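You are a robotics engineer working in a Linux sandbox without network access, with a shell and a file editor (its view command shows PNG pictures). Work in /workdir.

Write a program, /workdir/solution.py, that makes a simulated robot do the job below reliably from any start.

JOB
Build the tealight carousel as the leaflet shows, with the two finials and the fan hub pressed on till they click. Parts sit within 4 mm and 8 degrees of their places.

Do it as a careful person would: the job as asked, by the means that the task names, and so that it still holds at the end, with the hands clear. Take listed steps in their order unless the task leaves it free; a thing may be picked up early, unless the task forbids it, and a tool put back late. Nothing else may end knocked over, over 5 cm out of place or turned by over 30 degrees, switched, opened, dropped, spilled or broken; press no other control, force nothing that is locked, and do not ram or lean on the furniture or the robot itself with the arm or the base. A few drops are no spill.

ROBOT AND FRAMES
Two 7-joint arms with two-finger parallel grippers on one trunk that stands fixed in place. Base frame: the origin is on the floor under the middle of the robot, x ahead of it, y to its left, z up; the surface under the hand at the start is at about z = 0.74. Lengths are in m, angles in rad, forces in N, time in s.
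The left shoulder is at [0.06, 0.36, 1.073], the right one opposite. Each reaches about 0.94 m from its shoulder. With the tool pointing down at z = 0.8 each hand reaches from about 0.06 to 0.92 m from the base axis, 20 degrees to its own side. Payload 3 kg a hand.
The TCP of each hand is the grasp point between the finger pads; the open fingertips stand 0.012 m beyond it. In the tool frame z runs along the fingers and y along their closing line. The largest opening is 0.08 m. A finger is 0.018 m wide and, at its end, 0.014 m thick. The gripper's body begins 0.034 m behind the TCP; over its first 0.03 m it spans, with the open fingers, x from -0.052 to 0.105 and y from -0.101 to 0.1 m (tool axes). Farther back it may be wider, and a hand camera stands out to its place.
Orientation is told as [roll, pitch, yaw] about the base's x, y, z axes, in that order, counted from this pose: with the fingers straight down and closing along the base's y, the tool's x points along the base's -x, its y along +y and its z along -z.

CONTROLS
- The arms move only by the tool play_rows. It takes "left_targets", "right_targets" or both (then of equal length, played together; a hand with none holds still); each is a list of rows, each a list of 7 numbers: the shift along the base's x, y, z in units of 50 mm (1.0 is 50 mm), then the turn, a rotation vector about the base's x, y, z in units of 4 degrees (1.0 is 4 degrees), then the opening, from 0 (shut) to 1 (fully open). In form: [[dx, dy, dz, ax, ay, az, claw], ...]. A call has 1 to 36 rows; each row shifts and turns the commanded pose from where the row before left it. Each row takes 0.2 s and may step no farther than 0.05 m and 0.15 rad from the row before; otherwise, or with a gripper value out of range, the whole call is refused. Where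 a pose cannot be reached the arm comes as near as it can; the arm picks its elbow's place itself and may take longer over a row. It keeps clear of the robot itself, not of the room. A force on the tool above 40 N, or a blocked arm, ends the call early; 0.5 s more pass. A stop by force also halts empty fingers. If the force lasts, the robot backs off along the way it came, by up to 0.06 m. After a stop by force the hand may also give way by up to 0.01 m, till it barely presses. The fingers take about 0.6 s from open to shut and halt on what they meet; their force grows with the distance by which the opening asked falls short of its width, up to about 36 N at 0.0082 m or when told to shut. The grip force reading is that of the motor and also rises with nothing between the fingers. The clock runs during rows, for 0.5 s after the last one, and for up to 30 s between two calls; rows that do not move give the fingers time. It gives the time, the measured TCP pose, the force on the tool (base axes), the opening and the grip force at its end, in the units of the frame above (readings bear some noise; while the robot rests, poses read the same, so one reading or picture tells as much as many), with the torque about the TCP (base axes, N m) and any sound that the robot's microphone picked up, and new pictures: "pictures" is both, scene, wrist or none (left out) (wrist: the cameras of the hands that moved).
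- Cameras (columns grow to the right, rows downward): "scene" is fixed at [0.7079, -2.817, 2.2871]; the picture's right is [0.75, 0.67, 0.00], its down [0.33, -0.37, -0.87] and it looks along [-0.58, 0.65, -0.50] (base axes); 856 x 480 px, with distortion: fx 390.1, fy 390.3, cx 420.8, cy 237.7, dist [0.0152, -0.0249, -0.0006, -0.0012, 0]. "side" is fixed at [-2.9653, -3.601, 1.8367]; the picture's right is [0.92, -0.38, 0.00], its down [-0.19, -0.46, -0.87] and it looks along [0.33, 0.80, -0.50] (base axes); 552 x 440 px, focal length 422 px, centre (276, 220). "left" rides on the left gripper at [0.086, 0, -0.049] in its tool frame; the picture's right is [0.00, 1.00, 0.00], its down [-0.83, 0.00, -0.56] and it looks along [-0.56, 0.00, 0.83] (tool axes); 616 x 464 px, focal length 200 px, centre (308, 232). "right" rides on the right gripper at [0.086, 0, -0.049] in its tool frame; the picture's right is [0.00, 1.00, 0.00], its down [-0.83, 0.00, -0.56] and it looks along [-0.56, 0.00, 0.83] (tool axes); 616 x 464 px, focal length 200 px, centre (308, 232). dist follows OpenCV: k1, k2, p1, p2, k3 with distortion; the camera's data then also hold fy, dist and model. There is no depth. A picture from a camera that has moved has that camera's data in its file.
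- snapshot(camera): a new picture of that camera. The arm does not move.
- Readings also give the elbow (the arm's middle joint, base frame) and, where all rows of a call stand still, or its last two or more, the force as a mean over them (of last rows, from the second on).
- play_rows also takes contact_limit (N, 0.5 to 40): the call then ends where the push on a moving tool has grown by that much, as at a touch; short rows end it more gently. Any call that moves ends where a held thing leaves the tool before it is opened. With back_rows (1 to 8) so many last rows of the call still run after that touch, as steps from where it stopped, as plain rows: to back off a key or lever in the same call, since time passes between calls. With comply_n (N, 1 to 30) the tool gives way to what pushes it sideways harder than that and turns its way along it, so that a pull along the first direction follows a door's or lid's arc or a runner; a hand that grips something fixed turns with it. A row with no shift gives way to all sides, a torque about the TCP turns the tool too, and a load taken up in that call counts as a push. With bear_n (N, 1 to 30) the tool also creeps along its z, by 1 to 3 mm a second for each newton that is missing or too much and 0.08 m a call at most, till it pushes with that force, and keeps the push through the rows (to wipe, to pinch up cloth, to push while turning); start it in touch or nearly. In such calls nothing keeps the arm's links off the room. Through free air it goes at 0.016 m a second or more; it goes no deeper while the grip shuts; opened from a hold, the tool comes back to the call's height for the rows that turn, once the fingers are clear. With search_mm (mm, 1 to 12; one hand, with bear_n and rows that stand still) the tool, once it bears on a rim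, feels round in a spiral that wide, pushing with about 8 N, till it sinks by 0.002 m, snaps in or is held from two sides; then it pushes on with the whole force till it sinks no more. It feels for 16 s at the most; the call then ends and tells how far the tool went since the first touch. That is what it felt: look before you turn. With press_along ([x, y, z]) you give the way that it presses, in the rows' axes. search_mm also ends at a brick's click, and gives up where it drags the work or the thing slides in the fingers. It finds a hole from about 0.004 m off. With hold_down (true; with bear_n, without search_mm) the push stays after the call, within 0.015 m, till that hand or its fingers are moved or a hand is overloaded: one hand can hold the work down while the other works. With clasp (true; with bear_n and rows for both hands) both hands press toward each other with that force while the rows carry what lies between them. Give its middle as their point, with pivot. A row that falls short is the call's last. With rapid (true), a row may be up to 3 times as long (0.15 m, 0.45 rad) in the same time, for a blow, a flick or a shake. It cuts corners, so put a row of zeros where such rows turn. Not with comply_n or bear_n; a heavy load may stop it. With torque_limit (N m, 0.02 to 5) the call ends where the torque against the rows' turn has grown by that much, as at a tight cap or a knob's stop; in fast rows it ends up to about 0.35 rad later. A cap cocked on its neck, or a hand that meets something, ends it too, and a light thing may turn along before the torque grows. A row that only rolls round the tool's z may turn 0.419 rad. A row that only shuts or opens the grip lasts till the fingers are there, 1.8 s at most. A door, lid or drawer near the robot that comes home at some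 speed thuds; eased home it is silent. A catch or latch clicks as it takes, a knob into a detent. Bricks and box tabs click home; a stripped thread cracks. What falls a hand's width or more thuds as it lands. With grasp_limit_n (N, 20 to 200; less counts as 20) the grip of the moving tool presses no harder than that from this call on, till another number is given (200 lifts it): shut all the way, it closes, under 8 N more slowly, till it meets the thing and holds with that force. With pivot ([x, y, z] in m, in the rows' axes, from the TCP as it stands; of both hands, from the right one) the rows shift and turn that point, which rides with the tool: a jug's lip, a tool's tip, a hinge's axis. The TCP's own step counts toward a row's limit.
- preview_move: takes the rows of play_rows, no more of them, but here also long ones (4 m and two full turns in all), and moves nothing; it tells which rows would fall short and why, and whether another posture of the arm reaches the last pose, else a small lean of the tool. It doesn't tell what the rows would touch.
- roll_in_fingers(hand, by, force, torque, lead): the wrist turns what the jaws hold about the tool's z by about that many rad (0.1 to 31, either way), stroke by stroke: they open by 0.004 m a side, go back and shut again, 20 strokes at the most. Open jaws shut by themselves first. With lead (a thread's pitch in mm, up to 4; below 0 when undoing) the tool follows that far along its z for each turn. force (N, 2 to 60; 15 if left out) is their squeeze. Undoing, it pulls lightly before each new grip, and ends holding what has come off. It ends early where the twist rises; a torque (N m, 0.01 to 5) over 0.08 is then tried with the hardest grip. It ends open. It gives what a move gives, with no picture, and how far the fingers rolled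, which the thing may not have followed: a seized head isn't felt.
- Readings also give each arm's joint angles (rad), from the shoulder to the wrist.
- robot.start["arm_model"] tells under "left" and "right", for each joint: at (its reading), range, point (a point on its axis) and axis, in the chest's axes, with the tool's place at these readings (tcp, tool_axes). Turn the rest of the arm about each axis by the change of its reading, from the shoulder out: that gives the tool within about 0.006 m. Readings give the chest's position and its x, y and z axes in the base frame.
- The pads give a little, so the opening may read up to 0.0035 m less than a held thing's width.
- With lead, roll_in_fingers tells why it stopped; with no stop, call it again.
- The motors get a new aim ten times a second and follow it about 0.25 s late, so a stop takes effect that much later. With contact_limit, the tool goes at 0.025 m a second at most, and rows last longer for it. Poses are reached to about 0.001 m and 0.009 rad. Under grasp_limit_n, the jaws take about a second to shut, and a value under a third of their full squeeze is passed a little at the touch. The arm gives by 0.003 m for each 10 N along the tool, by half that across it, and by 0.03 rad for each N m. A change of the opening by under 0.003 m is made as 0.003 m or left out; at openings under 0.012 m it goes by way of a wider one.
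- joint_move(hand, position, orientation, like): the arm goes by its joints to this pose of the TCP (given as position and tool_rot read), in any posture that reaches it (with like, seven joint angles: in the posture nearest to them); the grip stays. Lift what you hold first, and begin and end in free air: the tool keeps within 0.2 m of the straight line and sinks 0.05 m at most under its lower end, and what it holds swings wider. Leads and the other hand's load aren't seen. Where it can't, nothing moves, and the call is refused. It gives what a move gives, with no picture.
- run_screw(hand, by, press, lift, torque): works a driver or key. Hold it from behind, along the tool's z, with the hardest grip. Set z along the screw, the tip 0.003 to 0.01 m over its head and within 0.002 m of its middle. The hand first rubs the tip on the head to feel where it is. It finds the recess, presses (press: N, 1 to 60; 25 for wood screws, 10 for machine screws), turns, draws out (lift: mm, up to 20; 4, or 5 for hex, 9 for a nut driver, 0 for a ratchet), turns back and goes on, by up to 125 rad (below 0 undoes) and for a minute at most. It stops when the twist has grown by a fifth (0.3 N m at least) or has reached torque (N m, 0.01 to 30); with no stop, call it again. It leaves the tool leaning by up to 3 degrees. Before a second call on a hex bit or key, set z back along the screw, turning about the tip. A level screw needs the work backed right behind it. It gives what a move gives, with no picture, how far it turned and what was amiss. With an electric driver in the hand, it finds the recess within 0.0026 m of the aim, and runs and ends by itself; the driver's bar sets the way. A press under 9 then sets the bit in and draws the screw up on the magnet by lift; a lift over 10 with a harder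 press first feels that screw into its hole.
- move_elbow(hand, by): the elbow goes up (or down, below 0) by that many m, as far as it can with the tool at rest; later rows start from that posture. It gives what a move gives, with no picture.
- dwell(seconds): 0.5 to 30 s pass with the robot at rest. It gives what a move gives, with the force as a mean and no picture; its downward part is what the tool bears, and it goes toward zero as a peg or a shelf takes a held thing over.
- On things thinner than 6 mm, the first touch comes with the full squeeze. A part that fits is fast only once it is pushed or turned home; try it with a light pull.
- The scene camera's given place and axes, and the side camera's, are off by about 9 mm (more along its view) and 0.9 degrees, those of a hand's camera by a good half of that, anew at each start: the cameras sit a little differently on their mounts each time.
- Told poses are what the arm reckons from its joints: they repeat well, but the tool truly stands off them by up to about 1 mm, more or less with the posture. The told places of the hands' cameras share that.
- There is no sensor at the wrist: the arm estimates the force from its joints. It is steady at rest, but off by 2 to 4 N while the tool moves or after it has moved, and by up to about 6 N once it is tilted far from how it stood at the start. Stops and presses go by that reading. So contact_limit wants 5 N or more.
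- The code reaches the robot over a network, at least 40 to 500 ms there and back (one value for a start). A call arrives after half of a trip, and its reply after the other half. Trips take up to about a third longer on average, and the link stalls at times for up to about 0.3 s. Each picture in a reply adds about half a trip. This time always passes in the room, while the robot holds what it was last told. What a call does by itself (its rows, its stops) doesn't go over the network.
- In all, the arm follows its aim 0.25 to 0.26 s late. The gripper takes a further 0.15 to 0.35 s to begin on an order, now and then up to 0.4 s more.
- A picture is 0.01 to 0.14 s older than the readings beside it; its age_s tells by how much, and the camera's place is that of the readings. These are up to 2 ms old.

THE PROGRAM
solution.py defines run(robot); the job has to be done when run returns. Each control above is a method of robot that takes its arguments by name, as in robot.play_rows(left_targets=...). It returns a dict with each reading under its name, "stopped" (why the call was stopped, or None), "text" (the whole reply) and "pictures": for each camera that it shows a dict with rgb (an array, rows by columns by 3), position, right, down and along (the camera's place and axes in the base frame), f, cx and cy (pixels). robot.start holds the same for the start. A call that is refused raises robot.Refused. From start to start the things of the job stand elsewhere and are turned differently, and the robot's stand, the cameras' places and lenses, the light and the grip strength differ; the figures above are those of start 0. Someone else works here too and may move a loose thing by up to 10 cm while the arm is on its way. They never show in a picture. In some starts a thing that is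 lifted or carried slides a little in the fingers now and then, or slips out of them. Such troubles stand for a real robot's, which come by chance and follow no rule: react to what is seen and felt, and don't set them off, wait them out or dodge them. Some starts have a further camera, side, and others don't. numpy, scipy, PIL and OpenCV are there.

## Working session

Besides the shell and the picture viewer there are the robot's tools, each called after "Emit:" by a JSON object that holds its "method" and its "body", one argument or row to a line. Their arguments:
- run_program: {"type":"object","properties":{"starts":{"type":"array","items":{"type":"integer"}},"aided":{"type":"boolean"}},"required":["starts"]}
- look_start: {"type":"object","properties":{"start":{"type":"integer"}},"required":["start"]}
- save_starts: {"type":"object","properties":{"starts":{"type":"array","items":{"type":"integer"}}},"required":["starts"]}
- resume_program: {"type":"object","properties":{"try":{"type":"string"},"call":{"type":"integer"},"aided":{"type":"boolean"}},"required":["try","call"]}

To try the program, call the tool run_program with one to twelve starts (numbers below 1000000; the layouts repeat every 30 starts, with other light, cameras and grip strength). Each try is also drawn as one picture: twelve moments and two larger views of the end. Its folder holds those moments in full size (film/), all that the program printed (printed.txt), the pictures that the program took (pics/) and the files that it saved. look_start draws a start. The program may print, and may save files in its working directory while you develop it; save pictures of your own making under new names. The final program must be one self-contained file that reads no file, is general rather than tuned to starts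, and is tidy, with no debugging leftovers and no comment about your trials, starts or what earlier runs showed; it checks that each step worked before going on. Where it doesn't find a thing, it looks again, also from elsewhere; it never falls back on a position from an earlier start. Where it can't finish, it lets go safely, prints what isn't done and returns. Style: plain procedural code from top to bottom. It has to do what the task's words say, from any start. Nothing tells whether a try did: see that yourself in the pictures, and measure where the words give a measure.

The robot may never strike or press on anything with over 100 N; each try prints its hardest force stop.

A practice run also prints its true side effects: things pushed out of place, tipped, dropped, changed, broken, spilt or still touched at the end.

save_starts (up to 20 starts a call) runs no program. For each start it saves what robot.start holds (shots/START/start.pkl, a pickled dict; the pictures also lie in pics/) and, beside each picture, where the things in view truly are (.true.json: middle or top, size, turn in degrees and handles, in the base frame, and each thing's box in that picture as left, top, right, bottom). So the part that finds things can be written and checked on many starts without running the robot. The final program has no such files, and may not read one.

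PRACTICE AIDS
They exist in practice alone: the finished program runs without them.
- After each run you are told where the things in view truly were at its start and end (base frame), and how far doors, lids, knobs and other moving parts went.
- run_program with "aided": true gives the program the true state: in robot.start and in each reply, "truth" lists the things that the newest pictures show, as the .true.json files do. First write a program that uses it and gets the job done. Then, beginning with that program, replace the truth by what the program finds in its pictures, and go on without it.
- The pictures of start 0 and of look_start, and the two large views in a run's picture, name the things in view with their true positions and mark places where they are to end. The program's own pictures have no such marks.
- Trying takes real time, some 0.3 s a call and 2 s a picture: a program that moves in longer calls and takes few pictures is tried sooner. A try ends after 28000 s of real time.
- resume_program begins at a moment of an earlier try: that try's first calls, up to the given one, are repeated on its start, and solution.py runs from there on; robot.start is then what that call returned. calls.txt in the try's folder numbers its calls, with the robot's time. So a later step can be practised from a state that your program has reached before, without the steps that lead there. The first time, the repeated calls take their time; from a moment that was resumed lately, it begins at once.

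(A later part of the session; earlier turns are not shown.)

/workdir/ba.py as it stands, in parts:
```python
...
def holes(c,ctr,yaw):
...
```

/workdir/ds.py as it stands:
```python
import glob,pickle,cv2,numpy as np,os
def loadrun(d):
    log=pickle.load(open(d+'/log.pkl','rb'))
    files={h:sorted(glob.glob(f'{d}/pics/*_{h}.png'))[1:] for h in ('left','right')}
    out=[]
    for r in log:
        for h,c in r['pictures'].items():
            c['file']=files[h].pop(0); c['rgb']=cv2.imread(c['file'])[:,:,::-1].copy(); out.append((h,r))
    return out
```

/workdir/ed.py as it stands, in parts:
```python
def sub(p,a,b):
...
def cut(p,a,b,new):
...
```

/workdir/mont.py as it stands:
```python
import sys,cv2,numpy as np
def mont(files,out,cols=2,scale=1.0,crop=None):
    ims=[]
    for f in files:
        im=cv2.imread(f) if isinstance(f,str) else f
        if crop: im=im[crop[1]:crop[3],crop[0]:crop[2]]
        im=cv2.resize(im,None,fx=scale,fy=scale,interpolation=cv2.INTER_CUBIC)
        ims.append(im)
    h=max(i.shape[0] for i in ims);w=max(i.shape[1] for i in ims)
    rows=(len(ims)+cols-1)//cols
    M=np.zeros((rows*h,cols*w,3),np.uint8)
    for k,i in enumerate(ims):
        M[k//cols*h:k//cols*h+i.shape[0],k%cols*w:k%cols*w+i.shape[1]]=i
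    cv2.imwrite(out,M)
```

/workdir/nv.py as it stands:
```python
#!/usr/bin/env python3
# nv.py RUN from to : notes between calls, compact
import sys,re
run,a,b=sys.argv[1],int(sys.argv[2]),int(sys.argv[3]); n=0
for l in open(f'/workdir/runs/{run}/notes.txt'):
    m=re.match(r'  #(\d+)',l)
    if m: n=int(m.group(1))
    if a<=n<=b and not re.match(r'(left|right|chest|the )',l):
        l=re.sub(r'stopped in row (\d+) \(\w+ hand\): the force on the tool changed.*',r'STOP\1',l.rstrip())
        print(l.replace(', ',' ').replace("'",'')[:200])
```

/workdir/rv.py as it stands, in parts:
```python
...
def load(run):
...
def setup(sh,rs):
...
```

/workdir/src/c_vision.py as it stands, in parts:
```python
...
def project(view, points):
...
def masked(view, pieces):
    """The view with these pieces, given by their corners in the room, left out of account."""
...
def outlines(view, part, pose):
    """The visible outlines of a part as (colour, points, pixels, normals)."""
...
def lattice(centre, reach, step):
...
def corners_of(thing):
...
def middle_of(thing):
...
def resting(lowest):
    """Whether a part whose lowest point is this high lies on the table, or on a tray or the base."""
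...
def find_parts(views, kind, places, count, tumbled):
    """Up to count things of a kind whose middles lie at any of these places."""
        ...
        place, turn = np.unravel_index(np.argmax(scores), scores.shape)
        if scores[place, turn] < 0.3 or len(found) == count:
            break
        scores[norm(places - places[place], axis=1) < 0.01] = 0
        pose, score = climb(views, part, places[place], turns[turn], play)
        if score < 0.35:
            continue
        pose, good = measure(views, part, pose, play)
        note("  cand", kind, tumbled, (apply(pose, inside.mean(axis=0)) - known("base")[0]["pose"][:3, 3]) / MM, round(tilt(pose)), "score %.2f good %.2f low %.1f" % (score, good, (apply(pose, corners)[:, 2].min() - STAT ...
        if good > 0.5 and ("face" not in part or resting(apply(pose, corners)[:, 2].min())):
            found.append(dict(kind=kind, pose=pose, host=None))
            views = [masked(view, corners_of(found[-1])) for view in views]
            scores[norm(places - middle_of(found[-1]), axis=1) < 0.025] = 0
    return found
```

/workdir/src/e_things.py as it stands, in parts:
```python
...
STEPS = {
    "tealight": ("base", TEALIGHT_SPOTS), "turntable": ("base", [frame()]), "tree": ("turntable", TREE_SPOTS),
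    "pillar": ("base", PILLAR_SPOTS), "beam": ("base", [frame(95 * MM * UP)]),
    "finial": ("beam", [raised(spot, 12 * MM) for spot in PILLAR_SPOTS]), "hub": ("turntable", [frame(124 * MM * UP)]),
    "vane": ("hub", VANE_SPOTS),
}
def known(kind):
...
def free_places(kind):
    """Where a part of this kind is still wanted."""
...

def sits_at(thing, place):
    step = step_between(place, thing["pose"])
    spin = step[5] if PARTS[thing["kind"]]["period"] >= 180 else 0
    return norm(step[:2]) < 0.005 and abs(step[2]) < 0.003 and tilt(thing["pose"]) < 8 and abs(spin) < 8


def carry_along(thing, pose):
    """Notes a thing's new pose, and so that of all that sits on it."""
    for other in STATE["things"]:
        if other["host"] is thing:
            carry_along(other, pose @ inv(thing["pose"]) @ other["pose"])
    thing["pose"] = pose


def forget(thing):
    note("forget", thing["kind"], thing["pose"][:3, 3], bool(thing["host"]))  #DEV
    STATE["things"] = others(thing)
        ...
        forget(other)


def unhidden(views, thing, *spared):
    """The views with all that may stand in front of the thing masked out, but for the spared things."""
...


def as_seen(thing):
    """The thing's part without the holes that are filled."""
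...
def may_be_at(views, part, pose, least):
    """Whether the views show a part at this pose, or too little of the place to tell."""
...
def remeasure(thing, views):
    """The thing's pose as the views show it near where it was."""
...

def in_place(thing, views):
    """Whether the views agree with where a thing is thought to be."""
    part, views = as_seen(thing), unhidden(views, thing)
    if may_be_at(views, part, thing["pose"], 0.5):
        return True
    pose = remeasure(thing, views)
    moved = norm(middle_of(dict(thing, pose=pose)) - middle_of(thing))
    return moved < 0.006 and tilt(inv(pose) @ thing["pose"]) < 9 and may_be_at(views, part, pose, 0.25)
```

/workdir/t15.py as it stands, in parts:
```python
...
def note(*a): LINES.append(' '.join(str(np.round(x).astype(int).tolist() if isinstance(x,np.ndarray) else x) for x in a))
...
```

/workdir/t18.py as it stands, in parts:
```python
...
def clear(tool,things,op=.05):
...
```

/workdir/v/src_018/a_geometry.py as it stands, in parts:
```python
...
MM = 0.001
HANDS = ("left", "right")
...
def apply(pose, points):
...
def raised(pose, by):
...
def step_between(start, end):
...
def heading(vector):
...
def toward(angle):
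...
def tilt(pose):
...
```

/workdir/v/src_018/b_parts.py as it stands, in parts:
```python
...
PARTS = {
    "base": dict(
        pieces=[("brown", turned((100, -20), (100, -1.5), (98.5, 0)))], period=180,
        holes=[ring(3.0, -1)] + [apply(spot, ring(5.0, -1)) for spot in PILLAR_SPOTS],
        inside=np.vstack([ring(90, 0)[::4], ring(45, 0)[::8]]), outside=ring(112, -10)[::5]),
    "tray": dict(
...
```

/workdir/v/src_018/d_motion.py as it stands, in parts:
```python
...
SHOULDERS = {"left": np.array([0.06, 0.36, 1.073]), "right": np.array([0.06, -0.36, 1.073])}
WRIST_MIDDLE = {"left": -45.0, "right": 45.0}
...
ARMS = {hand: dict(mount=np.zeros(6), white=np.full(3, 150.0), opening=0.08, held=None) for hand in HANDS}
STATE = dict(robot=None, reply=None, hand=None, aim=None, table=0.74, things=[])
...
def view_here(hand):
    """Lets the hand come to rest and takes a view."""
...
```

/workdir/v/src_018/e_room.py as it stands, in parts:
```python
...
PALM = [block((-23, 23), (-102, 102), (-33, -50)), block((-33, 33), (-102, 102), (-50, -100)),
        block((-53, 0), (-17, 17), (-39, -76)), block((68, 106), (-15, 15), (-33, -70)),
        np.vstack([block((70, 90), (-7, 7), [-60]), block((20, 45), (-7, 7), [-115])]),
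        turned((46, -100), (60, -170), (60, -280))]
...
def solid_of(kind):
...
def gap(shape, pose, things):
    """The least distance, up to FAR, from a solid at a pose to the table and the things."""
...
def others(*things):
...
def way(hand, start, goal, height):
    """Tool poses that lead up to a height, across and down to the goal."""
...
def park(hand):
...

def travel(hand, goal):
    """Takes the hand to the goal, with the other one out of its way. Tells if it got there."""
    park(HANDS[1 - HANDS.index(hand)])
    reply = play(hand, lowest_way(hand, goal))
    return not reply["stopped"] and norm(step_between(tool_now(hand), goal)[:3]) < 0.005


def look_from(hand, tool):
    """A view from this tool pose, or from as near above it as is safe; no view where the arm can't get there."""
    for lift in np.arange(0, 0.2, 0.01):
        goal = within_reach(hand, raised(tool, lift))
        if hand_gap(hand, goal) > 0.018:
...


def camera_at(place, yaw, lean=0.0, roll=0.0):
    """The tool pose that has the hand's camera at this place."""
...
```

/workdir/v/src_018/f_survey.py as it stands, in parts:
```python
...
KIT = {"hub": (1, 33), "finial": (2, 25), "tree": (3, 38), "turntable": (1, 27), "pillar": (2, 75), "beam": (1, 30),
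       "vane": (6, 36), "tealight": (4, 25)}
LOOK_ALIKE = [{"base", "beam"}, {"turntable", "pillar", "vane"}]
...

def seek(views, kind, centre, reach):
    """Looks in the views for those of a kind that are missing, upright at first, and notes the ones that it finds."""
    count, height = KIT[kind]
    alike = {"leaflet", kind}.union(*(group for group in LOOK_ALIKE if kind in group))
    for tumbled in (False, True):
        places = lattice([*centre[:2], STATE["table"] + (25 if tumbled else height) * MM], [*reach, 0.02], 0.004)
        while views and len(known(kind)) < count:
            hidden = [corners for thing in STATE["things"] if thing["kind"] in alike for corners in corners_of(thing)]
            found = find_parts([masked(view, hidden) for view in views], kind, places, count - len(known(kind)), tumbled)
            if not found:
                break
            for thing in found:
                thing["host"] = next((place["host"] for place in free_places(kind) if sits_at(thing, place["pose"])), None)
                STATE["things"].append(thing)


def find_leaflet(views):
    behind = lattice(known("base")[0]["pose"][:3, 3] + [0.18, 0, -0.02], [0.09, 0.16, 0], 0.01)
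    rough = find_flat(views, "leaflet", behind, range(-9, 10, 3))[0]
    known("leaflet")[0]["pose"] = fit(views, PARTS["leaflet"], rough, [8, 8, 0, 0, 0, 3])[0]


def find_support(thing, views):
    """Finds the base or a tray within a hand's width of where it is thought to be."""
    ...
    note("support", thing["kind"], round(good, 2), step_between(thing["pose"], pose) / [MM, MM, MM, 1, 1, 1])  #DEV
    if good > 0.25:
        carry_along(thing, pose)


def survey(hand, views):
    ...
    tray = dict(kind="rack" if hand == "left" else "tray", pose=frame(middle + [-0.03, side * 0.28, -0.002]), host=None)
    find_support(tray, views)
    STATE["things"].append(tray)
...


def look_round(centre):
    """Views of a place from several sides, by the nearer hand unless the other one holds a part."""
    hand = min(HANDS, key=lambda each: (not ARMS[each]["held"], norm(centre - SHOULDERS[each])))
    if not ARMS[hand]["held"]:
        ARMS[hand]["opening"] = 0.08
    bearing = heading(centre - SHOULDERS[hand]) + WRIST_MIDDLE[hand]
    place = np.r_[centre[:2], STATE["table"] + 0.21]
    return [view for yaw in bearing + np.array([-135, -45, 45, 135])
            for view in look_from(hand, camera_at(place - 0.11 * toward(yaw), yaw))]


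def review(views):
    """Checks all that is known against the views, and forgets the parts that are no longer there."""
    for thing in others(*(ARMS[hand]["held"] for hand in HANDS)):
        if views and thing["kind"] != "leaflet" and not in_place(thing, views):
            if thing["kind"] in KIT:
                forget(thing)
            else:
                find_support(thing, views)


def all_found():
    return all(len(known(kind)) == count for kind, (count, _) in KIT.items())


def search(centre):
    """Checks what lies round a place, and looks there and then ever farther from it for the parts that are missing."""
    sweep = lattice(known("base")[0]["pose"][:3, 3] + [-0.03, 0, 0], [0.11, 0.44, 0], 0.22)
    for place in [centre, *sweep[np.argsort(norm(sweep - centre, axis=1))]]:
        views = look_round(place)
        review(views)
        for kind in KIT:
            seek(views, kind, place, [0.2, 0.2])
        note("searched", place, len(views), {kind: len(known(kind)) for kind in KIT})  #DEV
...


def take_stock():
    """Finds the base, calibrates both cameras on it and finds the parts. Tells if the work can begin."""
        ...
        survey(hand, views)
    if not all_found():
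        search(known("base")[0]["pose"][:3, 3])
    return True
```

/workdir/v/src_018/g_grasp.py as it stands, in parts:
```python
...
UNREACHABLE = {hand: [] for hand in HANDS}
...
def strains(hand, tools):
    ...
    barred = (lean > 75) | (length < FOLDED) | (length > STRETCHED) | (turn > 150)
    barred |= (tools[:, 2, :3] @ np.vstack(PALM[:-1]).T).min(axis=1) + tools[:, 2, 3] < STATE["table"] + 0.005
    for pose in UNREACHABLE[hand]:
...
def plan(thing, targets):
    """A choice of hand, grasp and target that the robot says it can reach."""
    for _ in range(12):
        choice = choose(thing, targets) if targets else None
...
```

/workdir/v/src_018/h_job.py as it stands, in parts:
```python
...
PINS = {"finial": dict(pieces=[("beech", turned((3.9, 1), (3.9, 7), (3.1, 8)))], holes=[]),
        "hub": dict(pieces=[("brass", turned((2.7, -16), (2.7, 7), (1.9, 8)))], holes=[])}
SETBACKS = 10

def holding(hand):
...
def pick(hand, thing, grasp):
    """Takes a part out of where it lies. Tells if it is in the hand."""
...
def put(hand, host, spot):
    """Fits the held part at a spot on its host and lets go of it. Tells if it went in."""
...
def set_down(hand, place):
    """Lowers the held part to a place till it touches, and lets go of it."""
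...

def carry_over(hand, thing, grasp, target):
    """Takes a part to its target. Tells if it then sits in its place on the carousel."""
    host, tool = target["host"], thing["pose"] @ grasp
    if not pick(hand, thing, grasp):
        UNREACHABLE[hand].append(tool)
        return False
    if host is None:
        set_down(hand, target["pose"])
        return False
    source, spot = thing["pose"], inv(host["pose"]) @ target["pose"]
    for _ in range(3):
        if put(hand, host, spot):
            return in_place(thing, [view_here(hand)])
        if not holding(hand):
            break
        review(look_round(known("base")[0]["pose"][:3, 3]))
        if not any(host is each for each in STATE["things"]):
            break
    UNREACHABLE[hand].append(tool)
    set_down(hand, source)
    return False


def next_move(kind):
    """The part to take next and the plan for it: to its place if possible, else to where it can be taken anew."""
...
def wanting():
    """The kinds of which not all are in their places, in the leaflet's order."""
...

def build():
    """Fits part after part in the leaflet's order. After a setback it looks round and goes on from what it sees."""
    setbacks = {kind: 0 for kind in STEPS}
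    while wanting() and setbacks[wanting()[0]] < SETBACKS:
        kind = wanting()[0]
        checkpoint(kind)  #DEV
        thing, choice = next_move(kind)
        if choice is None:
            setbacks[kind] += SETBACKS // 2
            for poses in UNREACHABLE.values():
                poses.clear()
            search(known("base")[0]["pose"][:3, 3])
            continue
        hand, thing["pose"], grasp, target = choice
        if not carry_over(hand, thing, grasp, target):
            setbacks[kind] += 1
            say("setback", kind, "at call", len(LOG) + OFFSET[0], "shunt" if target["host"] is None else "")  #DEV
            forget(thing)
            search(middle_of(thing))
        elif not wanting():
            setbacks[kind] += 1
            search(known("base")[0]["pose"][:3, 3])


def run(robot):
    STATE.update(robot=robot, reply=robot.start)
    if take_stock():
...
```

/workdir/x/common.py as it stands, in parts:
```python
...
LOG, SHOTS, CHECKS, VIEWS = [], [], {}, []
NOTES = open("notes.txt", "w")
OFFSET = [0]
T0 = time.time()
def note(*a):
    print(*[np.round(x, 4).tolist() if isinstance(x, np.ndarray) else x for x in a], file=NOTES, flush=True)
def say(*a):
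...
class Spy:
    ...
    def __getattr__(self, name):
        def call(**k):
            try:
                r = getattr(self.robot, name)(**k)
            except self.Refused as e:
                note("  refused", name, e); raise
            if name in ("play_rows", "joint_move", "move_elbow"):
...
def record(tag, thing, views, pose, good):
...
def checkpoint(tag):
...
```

```bash
cd /workdir && python3 - <<'E'
from ed import *
# plausibility
sub('c_vision.py','''        if good > 0.5 and ("face" not in part or resting(apply(pose, corners)[:, 2].min())):
''','''        if good > 0.5 and plausible(kind, pose, tumbled):
''')
sub('c_vision.py','''"score %.2f good %.2f low %.1f" % (score, good, (apply(pose, corners)[:, 2].min() - STATE["table"]) / MM))  #DEV''',
 '''"score %.2f good %.2f low %.1f" % (score, good, (apply(pose, corners)[:, 2].min() - STATE["table"]) / MM), plausible(kind, pose, tumbled))  #DEV''')
cut('e_things.py','def sits_at(','def carry_along','''def place_of(kind, pose, above):
    """The free place in which a part with this pose sits, or up to so much above it; None if there is none."""
    for place in free_places(kind):
        step = step_between(place["pose"], pose)
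        spin = step[5] if PARTS[kind]["period"] >= 180 else 0
        if norm(step[:2]) < 0.005 and -0.003 < step[2] < above and tilt(pose) < 8 and abs(spin) < 8:
            return place
    return None


def plausible(kind, pose, tumbled):
    """Whether a part in this pose rests on something and passes through nothing but its own holes."""
    if place_of(kind, pose, 0.025):
        return True
    if kind == "tealight" and not resting(apply(pose, solid_of(kind)["points"])[:, 2].min()):
        return False
    room = gap(solid_of(kind), pose, [thing for thing in others(*known("leaflet")) if tumbled or thing["kind"] in KIT])
    return room > -0.004 and (room < 0.005 or not tumbled)


''')
cut('e_things.py','def forget(','def unhidden','')
cut('e_things.py','def in_place(','','''def in_place(thing, views):
    """Whether the views agree with where a thing is thought to be."""
    part, views = as_seen(thing), unhidden(views, thing)
    if may_be_at(views, part, thing["pose"], 0.5):
        return True
    pose = remeasure(thing, views)
    moved = norm(middle_of(dict(thing, pose=pose)) - middle_of(thing))
    sway = 0.012 if thing["kind"] == "vane" else 0.006
    return moved < sway and tilt(inv(pose) @ thing["pose"]) < 12 and may_be_at(views, part, pose, 0.25)


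''')
cut('f_survey.py','def seek(','def find_leaflet','''def seek(views, kind, centre, reach):
    """Looks in the views for those of a kind that are missing, upright at first, and notes the ones that it finds."""
    count, height = KIT[kind]
    alike = {"leaflet", kind}.union(*(group for group in LOOK_ALIKE if kind in group))
    for tumbled in (False, True):
        places = lattice([*centre[:2], STATE["table"] + (25 if tumbled else height) * MM], [*reach, 0.02], 0.004)
        if tumbled and any(thing["host"] for thing in known("turntable")):
            aloft = lattice(raised(known("base")[0]["pose"], 0.1)[:3, 3], [0.11, 0.11, 0.07], 0.005)
            places = np.vstack([places, aloft[(np.abs(aloft - centre)[:, :2] < reach).all(axis=1)]])
        while views and len(known(kind)) < count:
            hidden = [corners for thing in STATE["things"] if thing["kind"] in alike for corners in corners_of(thing)]
            found = find_parts([masked(view, hidden) for view in views], kind, places, count - len(known(kind)), tumbled)
            if not found:
                break
            for thing in found:
                place = None if kind in PINS else place_of(kind, thing["pose"], 0.003)
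                STATE["things"].append(dict(thing, host=place and place["host"]))


''')
sub('f_survey.py','''    if good > 0.25:
        carry_along(thing, pose)
''','''    if good > (0.5 if thing["kind"] == "base" else 0.25):
        carry_along(thing, pose)
''')
cut('f_survey.py','def look_round(','def take_stock','''def look_round(centre):
    """Views of a place from several sides, by the nearer hand unless the other one holds a part."""
    hand = min(HANDS, key=lambda each: (not ARMS[each]["held"], norm(centre - SHOULDERS[each])))
    if not ARMS[hand]["held"]:
        ARMS[hand]["opening"] = 0.08
    bearing = heading(centre - SHOULDERS[hand]) + WRIST_MIDDLE[hand]
    place = np.r_[centre[:2], STATE["table"] + 0.225]
    views = [view for yaw in bearing + np.array([-135, -45, 45, 135])
             for view in look_from(hand, camera_at(place - 0.11 * toward(yaw), yaw))]
    for thing in known("base") + known("tray") + known("rack"):
        if views and norm((thing["pose"][:3, 3] - centre)[:2]) < 0.15 and not in_place(thing, views):
            find_support(thing, views)
    return views


def all_found():
    return all(len(known(kind)) == count for kind, (count, _) in KIT.items())


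def search(centre, kinds):
    """Looks round a place, and then ever farther from it, till no part of these kinds is missing."""
    sweep = lattice(known("base")[0]["pose"][:3, 3] + [-0.03, 0, 0], [0.11, 0.44, 0], 0.22)
    for place in [centre, *sweep[np.argsort(norm(sweep - centre, axis=1))]]:
        views = look_round(place)
        for kind in KIT:
            seek(views, kind, place, [0.18, 0.18])
        note("searched", place, len(views), {kind: len(known(kind)) for kind in KIT})  #DEV
        record("search", known("base")[0], views, known("base")[0]["pose"], 0)  #DEV
        if all(len(known(kind)) == KIT[kind][0] for kind in kinds):
            break


''')
cut('f_survey.py','def all_found','def search','')
sub('f_survey.py','''    if not all_found():
        search(known("base")[0]["pose"][:3, 3])
''','''    missing = [kind for kind, (count, _) in KIT.items() if len(known(kind)) < count]
    if missing:
        search(known("base")[0]["pose"][:3, 3], missing)
''')
sub('e_room.py','''    """A view from this tool pose, or from as near above it as is safe; no view where the arm can't get there."""
''','''    """A view from this tool pose, or from as near above it as is safe; no view where the arm can't get there."""
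    make_room(hand)
''')
sub('e_room.py','''def travel(hand, goal):
    """Takes the hand to the goal, with the other one out of its way. Tells if it got there."""
    park(HANDS[1 - HANDS.index(hand)])
''','''def make_room(hand):
    park(HANDS[1 - HANDS.index(hand)])


def travel(hand, goal):
    """Takes the hand to the goal, with the other one out of its way. Tells if it got there."""
    make_room(hand)
''')
sub('g_grasp.py','''        park(HANDS[1 - HANDS.index(hand)])
''','''        make_room(hand)
''')
sub('g_grasp.py','for _ in range(12):','for _ in range(16):')
sub('g_grasp.py','''    barred |= (tools[:, 2, :3] @ np.vstack(PALM[:-1]).T)''','''    barred |= norm(tools[:, :2, 3] - SHOULDERS[hand][:2] * [1, -1], axis=1) < 0.3
    barred |= (tools[:, 2, :3] @ np.vstack(PALM[:-1]).T)''')
cut('h_job.py','def carry_over(','def next_move','''def carry_over(hand, thing, grasp, target):
    """Takes a part to its target. Tells if it then sits in its place on the carousel."""
    host, tool = target["host"], thing["pose"] @ grasp
    if not pick(hand, thing, grasp):
        UNREACHABLE[hand].append(tool)
        return False
    if host is None:
        set_down(hand, target["pose"])
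        return False
    source, spot = thing["pose"], inv(host["pose"]) @ target["pose"]
    for _ in range(3):
        if put(hand, host, spot):
            return (thing["kind"] in PINS or in_place(thing, [view_here(hand)])
                    or in_place(thing, look_round(middle_of(thing))))
        if not holding(hand):
            break
        look_round(known("base")[0]["pose"][:3, 3])
    UNREACHABLE[hand].append(tool)
    set_down(hand, source)
    return False


''')
cut('h_job.py','def build(','def run(','''def build():
    """Fits part after part in the leaflet's order. After a setback it finds the part anew and goes on from there."""
    for kind in STEPS:
        setbacks = 0
        while kind in wanting():
            if setbacks >= SETBACKS:
                return
            checkpoint(kind)  #DEV
            thing, choice = next_move(kind)
            if choice is None:
                setbacks += SETBACKS // 3
                for poses in UNREACHABLE.values():
                    poses.clear()
                loose = [thing for thing in known(kind) if not thing["host"]]
                STATE["things"] = others(*loose[:1])
                search(middle_of((loose + known("base"))[0]), [kind])
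                continue
            hand, thing["pose"], grasp, target = choice
            if not carry_over(hand, thing, grasp, target):
                setbacks += 1
                say("setback", kind, "at call", len(LOG) + OFFSET[0], "shunt" if target["host"] is None else "")  #DEV
                STATE["things"] = others(thing)
                search(middle_of(thing), [kind])


''')
sub('h_job.py','SETBACKS = 10','SETBACKS = 15')
E
grep -n "sits_at\|forget\|review\|all_found" src/*.py
```

```text
src/e_room.py:99:        reply = STATE["robot"].preview_move(**{hand + "_targets": rows_along(hand, some)})
```

```bash
cd /workdir && cat > t21.py <<'E'
# false positives: ask for one more of each kind in recorded searches
from rv import *
import dev,sys,time
def note(*a):
    if 'cand' in a[0] and float(a[5].split()[3])>0.42: print('   ',a[1],a[2],a[3].round(),*a[4:])
dev.note=note
for spec in sys.argv[1:]:
    run,top=spec.split(':'); st,rs=load(run)
    for i,sh in enumerate(st['shots']):
        if sh['tag']=='search' and sh['call']<=int(top) and sh['views']:
            views,_=setup(sh,rs); centre=np.mean([v['camera'][:3,3] for v in views],0)
            print(run,sh['call'],centre.round(2),sum(bool(t['host']) for t in STATE['things']),len(STATE['things']),flush=True)
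            for kind in KIT:
                keep=list(STATE['things']); old=KIT[kind]; KIT[kind]=(len(known(kind))+1,old[1]); t=time.time()
                seek(views,kind,centre,[0.18,0.18])
                if len(STATE['things'])>len(keep): print('  FOUND',kind,'had',KIT[kind][0]-1,'of',old[0])
                KIT[kind]=old; STATE['things']=keep
E
sed -n 1,3p x/common.py >/dev/null; grep -n "def note\|def record" dev.py rv.py; (time python3 t21.py 018_start62:121 018_start65:280 > v/a.txt 2>&1) 2>&1 | grep real & python3 t21.py 018_start70:582 018_start71:609 018_start66:100 > v/b.txt 2>&1; wait; cat v/a.txt v/b.txt
```

```text
dev.py:39:def note(*a):
dev.py:42:def record(*a): pass
real	0m25.081s
018_start62 121 [0.59 0.03 0.96] 1 24
018_start65 168 [ 0.39 -0.32  0.95] 2 24
    pillar False [-320. -604.   79.] 0 score 0.52 good 0.85 low 26.6 True
  FOUND pillar had 2 of 2
018_start65 195 [ 0.39 -0.19  0.95] 2 24
018_start65 243 [0.34 0.36 0.95] 3 24
018_start65 277 [ 0.4  -0.19  0.95] 3 24
018_start70 175 [0.4  0.14 0.95] 3 24
018_start70 469 [0.44 0.33 0.95] 10 24
018_start70 582 [0.44 0.33 0.95] 10 24
    pillar True [-27.  47.  31.] 63 score 0.45 good 0.45 low 13.0 False
018_start71 166 [0.67 0.08 0.95] 3 23
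018_start71 179 [0.75 0.09 0.95] 3 23
018_start71 192 [0.53 0.09 0.95] 3 23
018_start71 206 [ 0.75 -0.13  0.96] 3 24
018_start71 497 [0.65 0.34 0.95] 10 24
018_start71 609 [0.65 0.34 0.95] 10 24
018_start66 85 [0.7  0.29 0.96] 0 24
    finial True [ 39. 465.  26.] 59 score 0.66 good 0.45 low 34.1 False
    pillar True [ -9.  98. -11.] 60 score 0.36 good 0.43 low -32.4 False
```

```bash
cd /workdir && ./nv.py 018_start71 60 232 | grep -v "shown\|PIC\|  #" | cut -c1-150 | head -50; ./nv.py 018_start71 137 155 | grep "  #" | cut -c1-150
```

```text
  cand beam False [-19.8235 255.2184 12.755] 0 score 0.71 good 0.79 low 27.1
  cand vane False [-49.3802 354.2354 18.1908] 3 score 0.88 good 0.81 low 23.9
  cand vane False [-1.3176 357.2902 18.2594] 3 score 0.88 good 0.78 low 24.0
  cand vane False [46.7794 360.2053 18.1234] 4 score 0.86 good 0.83 low 24.2
  cand vane False [-97.4736 351.4699 18.3165] 2 score 0.83 good 0.77 low 23.2
  cand vane False [94.7341 362.8563 19.0025] 3 score 0.83 good 0.89 low 25.0
  cand vane False [-145.4828 348.525 18.5849] 2 score 0.83 good 0.84 low 23.5
  cand tealight False [-39.2063 172.7855 13.3141] 0 score 0.78 good 0.84 low 18.3
  cand tealight False [51.8256 176.1041 13.8564] 0 score 0.79 good 0.90 low 18.9
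  cand tealight False [118.4035 165.8044 4.6452] 0 score 0.42 good 0.45 low 9.6
  cand tealight False [-161.2853 147.0831 6.7855] 0 score 0.46 good 0.39 low 11.8
  cand tealight False [-163.1799 148.3589 3.9427] 0 score 0.45 good 0.37 low 8.9
  cand tealight False [117.9625 165.4813 5.3855] 0 score 0.44 good 0.49 low 10.4
  cand tealight False [118.2646 165.7743 4.9392] 0 score 0.42 good 0.46 low 9.9
  cand tealight False [118.4035 165.8044 4.6452] 0 score 0.42 good 0.45 low 9.6
  cand tealight False [-161.2853 147.0831 6.7855] 0 score 0.46 good 0.39 low 11.8
  cand tealight False [-163.1799 148.3589 3.9427] 0 score 0.45 good 0.37 low 8.9
  cand tealight False [117.9625 165.4813 5.3855] 0 score 0.44 good 0.49 low 10.4
  cand tealight False [118.2646 165.7743 4.9392] 0 score 0.42 good 0.46 low 9.9
  cand tealight True [116.3627 159.0617 4.0782] 46 score 0.80 good 0.90 low 0.5
  cand tealight True [-161.8324 142.311 3.1089] 45 score 0.83 good 0.72 low -0.5
support rack 0.52 [7.7875 17.6056 0.0 0.0 0.0 3.4525]
survey left 11 {hub: 1 finial: 2 tree: 3 turntable: 1 pillar: 2 beam: 1 vane: 6 tealight: 4}
CHECKPOINT 65 tealight real 116
choose tealight 0.97 left [0.6261 0.2595 0.7796 -60.0 0.0 0.0] [0.6083 0.0386 0.7743 -75.1083 0.0 0.0]
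locate tealight 2 0.78 [0.2 0.9 0.2 0.0 0.0 0.0] [0.6262 0.2604 0.7583] tilt 0.0
inspect tealight 0.82 [-0.1 0.9 -2.6 -1.1 -1.1 0.1]
locate base 2 0.88 [-0.2 1.2 -0.0 0.0 0.0 -0.0] [0.6656 0.0879 0.7598] tilt 0.0
inspect tealight 0.71 [-0.0 -0.5 -0.4 0.5 -0.6 -0.0]
locate base 3 0.87 [0.1 -0.0 0.1 0.0 0.0 0.1] [0.6657 0.0878 0.7599] tilt 0.0
over [-0.2 0.3 10.2 -0.2 0.2 0.2]
inserted tealight [0.5168 0.6073 2.1666]
locate tealight 1 0.66 [1.1 -0.2 0.4 0.0 0.0 0.0] [0.6094 0.0394 0.7533] tilt 0.0
CHECKPOINT 89 tealight real 143
choose tealight 1.08 left [0.7171 0.2628 0.7801 -60.0 0.0 0.0] [0.6083 0.136 0.7744 -59.979 0.0 0.0]
locate tealight 2 0.8 [0.1 0.5 -0.4 0.0 0.0 0.0] [0.7172 0.2633 0.7582] tilt 0.0
inspect tealight 0.87 [0.3 0.2 -0.2 0.5 1.0 0.0]
locate base 2 0.78 [0.1 -0.5 0.2 0.0 0.0 0.3] [0.6659 0.0873 0.7601] tilt 0.0
inspect tealight 0.82 [-0.0 0.0 -0.1 0.3 -0.0 0.0]
locate base 3 0.78 [0.3 -0.4 0.5 0.0 0.0 0.2] [0.6661 0.0869 0.7606] tilt 0.0
over [0.3 -0.5 9.7 0.2 0.0 0.1]
inserted tealight [0.6037 -0.759 -0.2867]
locate tealight 1 0.55 [0.3 0.1 0.6 0.0 0.0 -0.0] [0.6085 0.1347 0.7542] tilt 0.0
CHECKPOINT 113 tealight real 163
choose tealight inf
choose tealight 2.07 left [0.504 0.2248 0.7679 -70.0249 43.4134 14.6851] [0.7232 0.1356 0.7751 -59.5134 0.0 0.0]
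locate tealight 2 0.87 [0.6 0.3 0.4 -0.7 1.5 -1.5] [0.5048 0.2404 0.7532] tilt 44.6
inspect tealight 0.87 [-0.5 0.7 -0.5 -0.8 -1.8 0.0]
locate base 2 0.73 [-0.5 -0.2 -0.5 0.0 0.0 -0.3] [0.6656 0.0867 0.76] tilt 0.0
inspect tealight 0.68 [0.8 0.1 0.5 0.1 2.0 -0.0]
  #137 p l 2  t=315.3 [0.7227 0.1345 0.8056] [-0.7 -0.1 -59.7] F [0.1 -0.4 0.1] w 0.0505 0.0    PIC39
  #141 p l 11  t=325.2 [0.8125 0.1746 0.8508] [16.2 8.5 -68.6] F [-0.4 0.4 1.3] w 0.0505 0.1
  #142 p l 2  t=326.7 [0.8125 0.1746 0.8508] [16.2 8.5 -68.6] F [-0.4 0.5 1.3] w 0.0505 0.1    PIC40
  #144 p l 8  t=330.1 [0.7805 0.247 0.8184] [16.2 8.4 -68.6] F [0.3 0.7 1.5] w 0.0505 0.0
  #145 p l 2  t=331.7 [0.7804 0.2468 0.8183] [16.2 8.4 -68.6] F [0.5 0.8 1.3] w 0.0505 0.0    PIC41
  #146 p l 6  t=334.3 [0.7821 0.2465 0.7968] [13.8 8.5 -70.9] F [0.0 0.1 1.1] w 0.0505 0.2
  #147 p l 6 {contact_limit: 7} t=336.5 [0.7824 0.2464 0.7667] [14.0 9.0 -70.9] F [0.6 1.6 1.3] w 0.0505 0.1
  #148 p l 2  t=338.3 [0.7821 0.2463 0.7675] [14.0 9.0 -70.9] F [0.6 1.7 1.1] w 0.037 28.2
  #149 p l 4  t=340.1 [0.7826 0.2469 0.7822] [14.0 8.9 -70.9] F [1.1 1.9 0.7] w 0.037 28.4
  #150 p l 12  t=343.7 [0.6654 0.0876 0.8118] [0.0 -20.3 -67.0] F [0.9 -0.8 1.2] w 0.037 27.6
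  #151 p l 2  t=345.1 [0.6655 0.0877 0.8119] [0.0 -20.3 -67.0] F [1.1 -0.9 1.1] w 0.037 28.1    PIC42
  #152 p l 8 {contact_limit: 6} t=348.3 [0.6655 0.087 0.7816] [0.0 -20.3 -67.0] F [0.6 -0.9 2.7] w 0.037 28.1 STOP8
  #153 p l 2  t=350.2 [0.6655 0.087 0.7816] [0.0 -20.3 -67.0] F [0.4 -1.0 2.3] w 0.0498 0.0
  #154 p l 6  t=352.4 [0.665 0.087 0.8167] [0.0 -20.3 -67.0] F [0.3 -1.6 0.7] w 0.0498 0.2
```

```bash
cd /workdir && ./nv.py 018_start71 150 232 | grep -v "shown\|PIC\|  #" | cut -c1-150 | head -30; cat > rs.py <<'E'
#!/usr/bin/env python3
# rs.py RUN call : the search views nearest to a call, with all known things outlined
from rv import *
run,call=sys.argv[1],int(sys.argv[2]); st,rs=load(run); sc=float(sys.argv[3]) if len(sys.argv)>3 else 1.2
sh=min((s for s in st['shots'] if s['tag'] in('search','survey') and s['views']),key=lambda s:abs(s['call']-call))
views,_=setup(sh,rs); ims=[]
for v in views:
    im=np.clip(v['rgb'][...,::-1]*170/v['white'].mean(),0,255).astype('u1'); im=cv2.resize(im,None,fx=sc,fy=sc,interpolation=cv2.INTER_CUBIC)
    for t in STATE['things']:
        if t['kind'] in KIT and np.abs(project(v,middle_of(t))-v['centre']).max()<330:
            for o in outlines(v,PARTS[t['kind']],t['pose']):
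                for u in o[2]: cv2.circle(im,tuple(((u+.5)*sc-.5).round().astype(int).clip(-9,9999).tolist()),0,(0,255,255) if t['host'] else (255,0,255),-1)
    h,w=im.shape[:2]; ims.append(im[::-1,::-1][int(h*.28):,int(w*.1):int(w*.9)].copy())
print(sh['call']); mont(ims,'v/r.png',2)
E
python3 rs.py 018_start71 166 1.5
```

```text
inspect tealight 1.0 [0.2 0.1 -0.2 0.1 0.2 -0.1]
SAY setback tealight at call 154 shunt
forget tealight [0.6647 0.0889 0.7646] False
locate finial 4 0.85 [0.5 -1.6 0.3 0.0 0.0 0.0] [0.5446 -0.1579 0.7582] tilt 0.0
locate tree 4 0.45 [2.8 6.7 -1.3 0.0 0.0 0.0] [0.6161 -0.2087 0.7561] tilt 0.0
forget tree [0.6132 -0.2155 0.7574] False
locate tree 4 0.55 [1.3 -0.7 0.7 0.0 0.0 0.0] [0.6142 -0.2694 0.7583] tilt 0.0
locate tree 4 0.72 [0.9 -1.1 0.2 0.0 0.0 0.0] [0.6149 -0.1635 0.7579] tilt 0.0
locate pillar 4 0.94 [0.1 1.2 0.1 1.9 0.4 0.0] [0.7616 -0.1261 0.7581] tilt 2.0
locate tray 4 0.85 [0.4 -1.5 0.6 0.0 0.0 0.1] [0.6499 -0.1692 0.7585] tilt 0.0
locate beam 4 0.84 [-1.6 -3.8 3.1 0.0 0.0 0.4] [0.6444 0.3386 0.77] tilt 0.0
locate vane 4 0.97 [-2.3 3.4 0.6 0.9 -0.7 0.0] [0.617 0.3956 0.7748] tilt 2.0
locate vane 4 0.95 [-1.3 1.5 0.9 0.9 -0.2 -0.0] [0.6661 0.3968 0.7752] tilt 1.9
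locate vane 4 0.92 [-1.3 1.8 0.8 0.9 1.2 0.1] [0.7141 0.4 0.7754] tilt 2.2
locate tealight 4 0.64 [0.9 -1.5 0.4 0.0 0.0 -0.0] [0.609 0.1335 0.7536] tilt 0.0
locate rack 4 0.65 [0.5 -7.0 0.1 0.0 0.0 -0.6] [0.6442 0.3773 0.7579] tilt 0.0
support rack 0.66 [0.5626 -6.9489 0.0 0.0 0.0 -0.5763]
  cand tealight False [-0.313 1.8408 16.2402] 0 score 0.90 good 0.66 low 21.6
searched [0.6665 0.0849 0.779] 4 {hub: 1 finial: 2 tree: 2 turntable: 1 pillar: 2 beam: 1 vane: 6 tealight: 4}
locate finial 4 0.75 [-0.6 -1.9 0.2 0.0 0.0 0.0] [0.5443 -0.0984 0.7583] tilt 0.0
locate finial 4 0.79 [0.1 -2.1 0.2 0.0 0.0 0.0] [0.5442 -0.1584 0.7581] tilt 0.0
locate tree 4 0.75 [0.4 -2.1 -0.4 0.0 0.0 0.0] [0.6144 -0.1645 0.7574] tilt 0.0
locate turntable 4 0.9 [1.0 0.1 1.8 -0.1 -0.2 1.2] [0.7312 -0.2284 0.7594] tilt 0.2
locate pillar 4 0.81 [1.3 -0.3 0.3 0.6 -0.2 0.0] [0.7627 -0.1275 0.7583] tilt 0.7
locate tray 4 0.71 [-3.0 -1.6 0.5 0.0 0.0 0.1] [0.6466 -0.1693 0.7585] tilt 0.0
locate vane 4 0.86 [-2.4 2.4 0.5 1.0 -1.0 -0.1] [0.665 0.3976 0.7748] tilt 2.2
locate vane 4 0.9 [-1.1 1.2 1.1 1.1 0.6 0.4] [0.7143 0.3993 0.7757] tilt 2.4
locate vane 4 0.95 [-1.4 3.4 0.6 0.1 -0.8 1.7] [0.5207 0.39 0.7743] tilt 2.3
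locate tealight 4 0.58 [0.4 -2.2 -0.1 0.0 0.0 -0.0] [0.6085 0.1327 0.753] tilt 0.0
locate rack 4 0.55 [-3.4 -0.8 0.3 0.0 0.0 0.0] [0.6409 0.3765 0.7581] tilt 0.0
166
```

View /workdir/v/r.png

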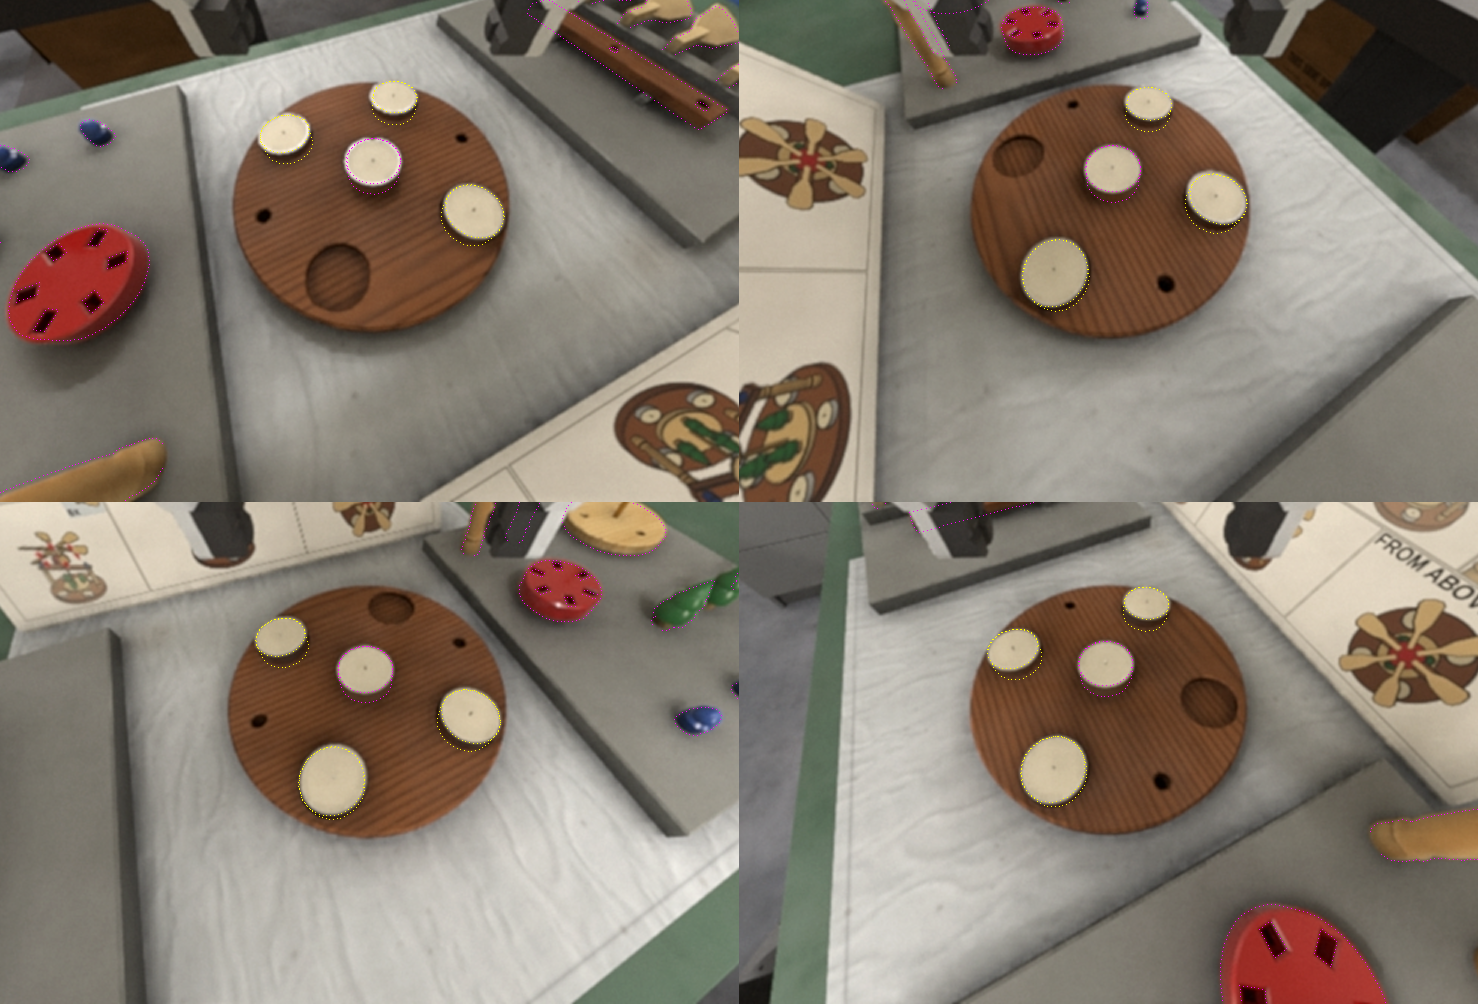

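```bash
cd /workdir && python3 - <<'E'
from ed import *
sub('e_things.py','''    room = gap(solid_of(kind), pose, [thing for thing in others(*known("leaflet")) if tumbled or thing["kind"] in KIT])
    return room > -0.004 and (room < 0.005 or not tumbled)
''','''    room = gap(solid_of(kind), pose, others(*known("leaflet")))
    if tumbled:
        return -0.004 < room < 0.005
    parts = [thing for thing in STATE["things"] if thing["kind"] in KIT]
    return gap(solid_of(kind), pose, parts) > -0.004 and (room < 0.012 or not known("rack"))
''')
sub('f_survey.py','def find_support(thing, views):','def find_support(thing, views, least):')
sub('f_survey.py','''good > (0.5 if thing["kind"] == "base" else 0.25)''','good > least')
sub('f_survey.py','    find_support(tray, views)','    find_support(tray, views, 0.25)')
sub('f_survey.py','            find_support(thing, views)','            find_support(thing, views, 0.5)')
s=open('x/common.py').read()
s=s.replace('''            try:
                r = getattr(self.robot, name)(**k)
''','''            try:
                r = (name == "play_rows" and FAULT and FAULT(self.robot, k)) or getattr(self.robot, name)(**k)
''').replace('OFFSET = [0]\n','OFFSET = [0]\nFAULT = globals().get("FAULT")\n')
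open('x/common.py','w').write(s)
open('x/drop.py','w').write('''

DROP = dict(dice=None, kinds=None)
DROP_KINDS, DROP_COUNT = ["tealight", "turntable", "tree", "pillar", "beam", "finial", "hub", "vane"], 3
def FAULT(robot, k):
    h = "left" if "left_targets" in k else "right"
    rows, held = k[h + "_targets"], ARMS[h]["held"]
    if DROP["dice"] is None:
        DROP["dice"] = np.random.default_rng(int(robot.start["pictures"]["left"]["rgb"].sum()) if robot.start.get("pictures") else 1)
        DROP["kinds"] = list(DROP["dice"].permutation(DROP_KINDS)[:DROP_COUNT])
        say("will drop", [str(x) for x in DROP["kinds"]])
    if not held or held["kind"] not in DROP["kinds"] or len(rows) < 10 or len(k) > 2 or not holding(h):
        return None
    DROP["kinds"].remove(held["kind"])
    n = int(DROP["dice"].integers(1, len(rows) - 1))
    rows = [list(r) for r in rows[:n + 3]]
    for r in rows[n:]:
        r[6] = min(1.0, (held["width"] + 0.012) / 0.08)
    robot.play_rows(**{h + "_targets": rows}, pictures="none")
    r = dict(robot.play_rows(**{h + "_targets": [[0] * 6 + [0.0]] * 3}, pictures="none"))
    r["stopped"] = "forced drop"
    say("dropped", held["kind"], "at call", len(LOG) + OFFSET[0], np.round(r[h + "_position"], 3), r[h + "_width"])
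    return r
''')
E
./build.py dev && python3 -c "import solution" && rm -f notes.txt
```

```text
(no output)
```

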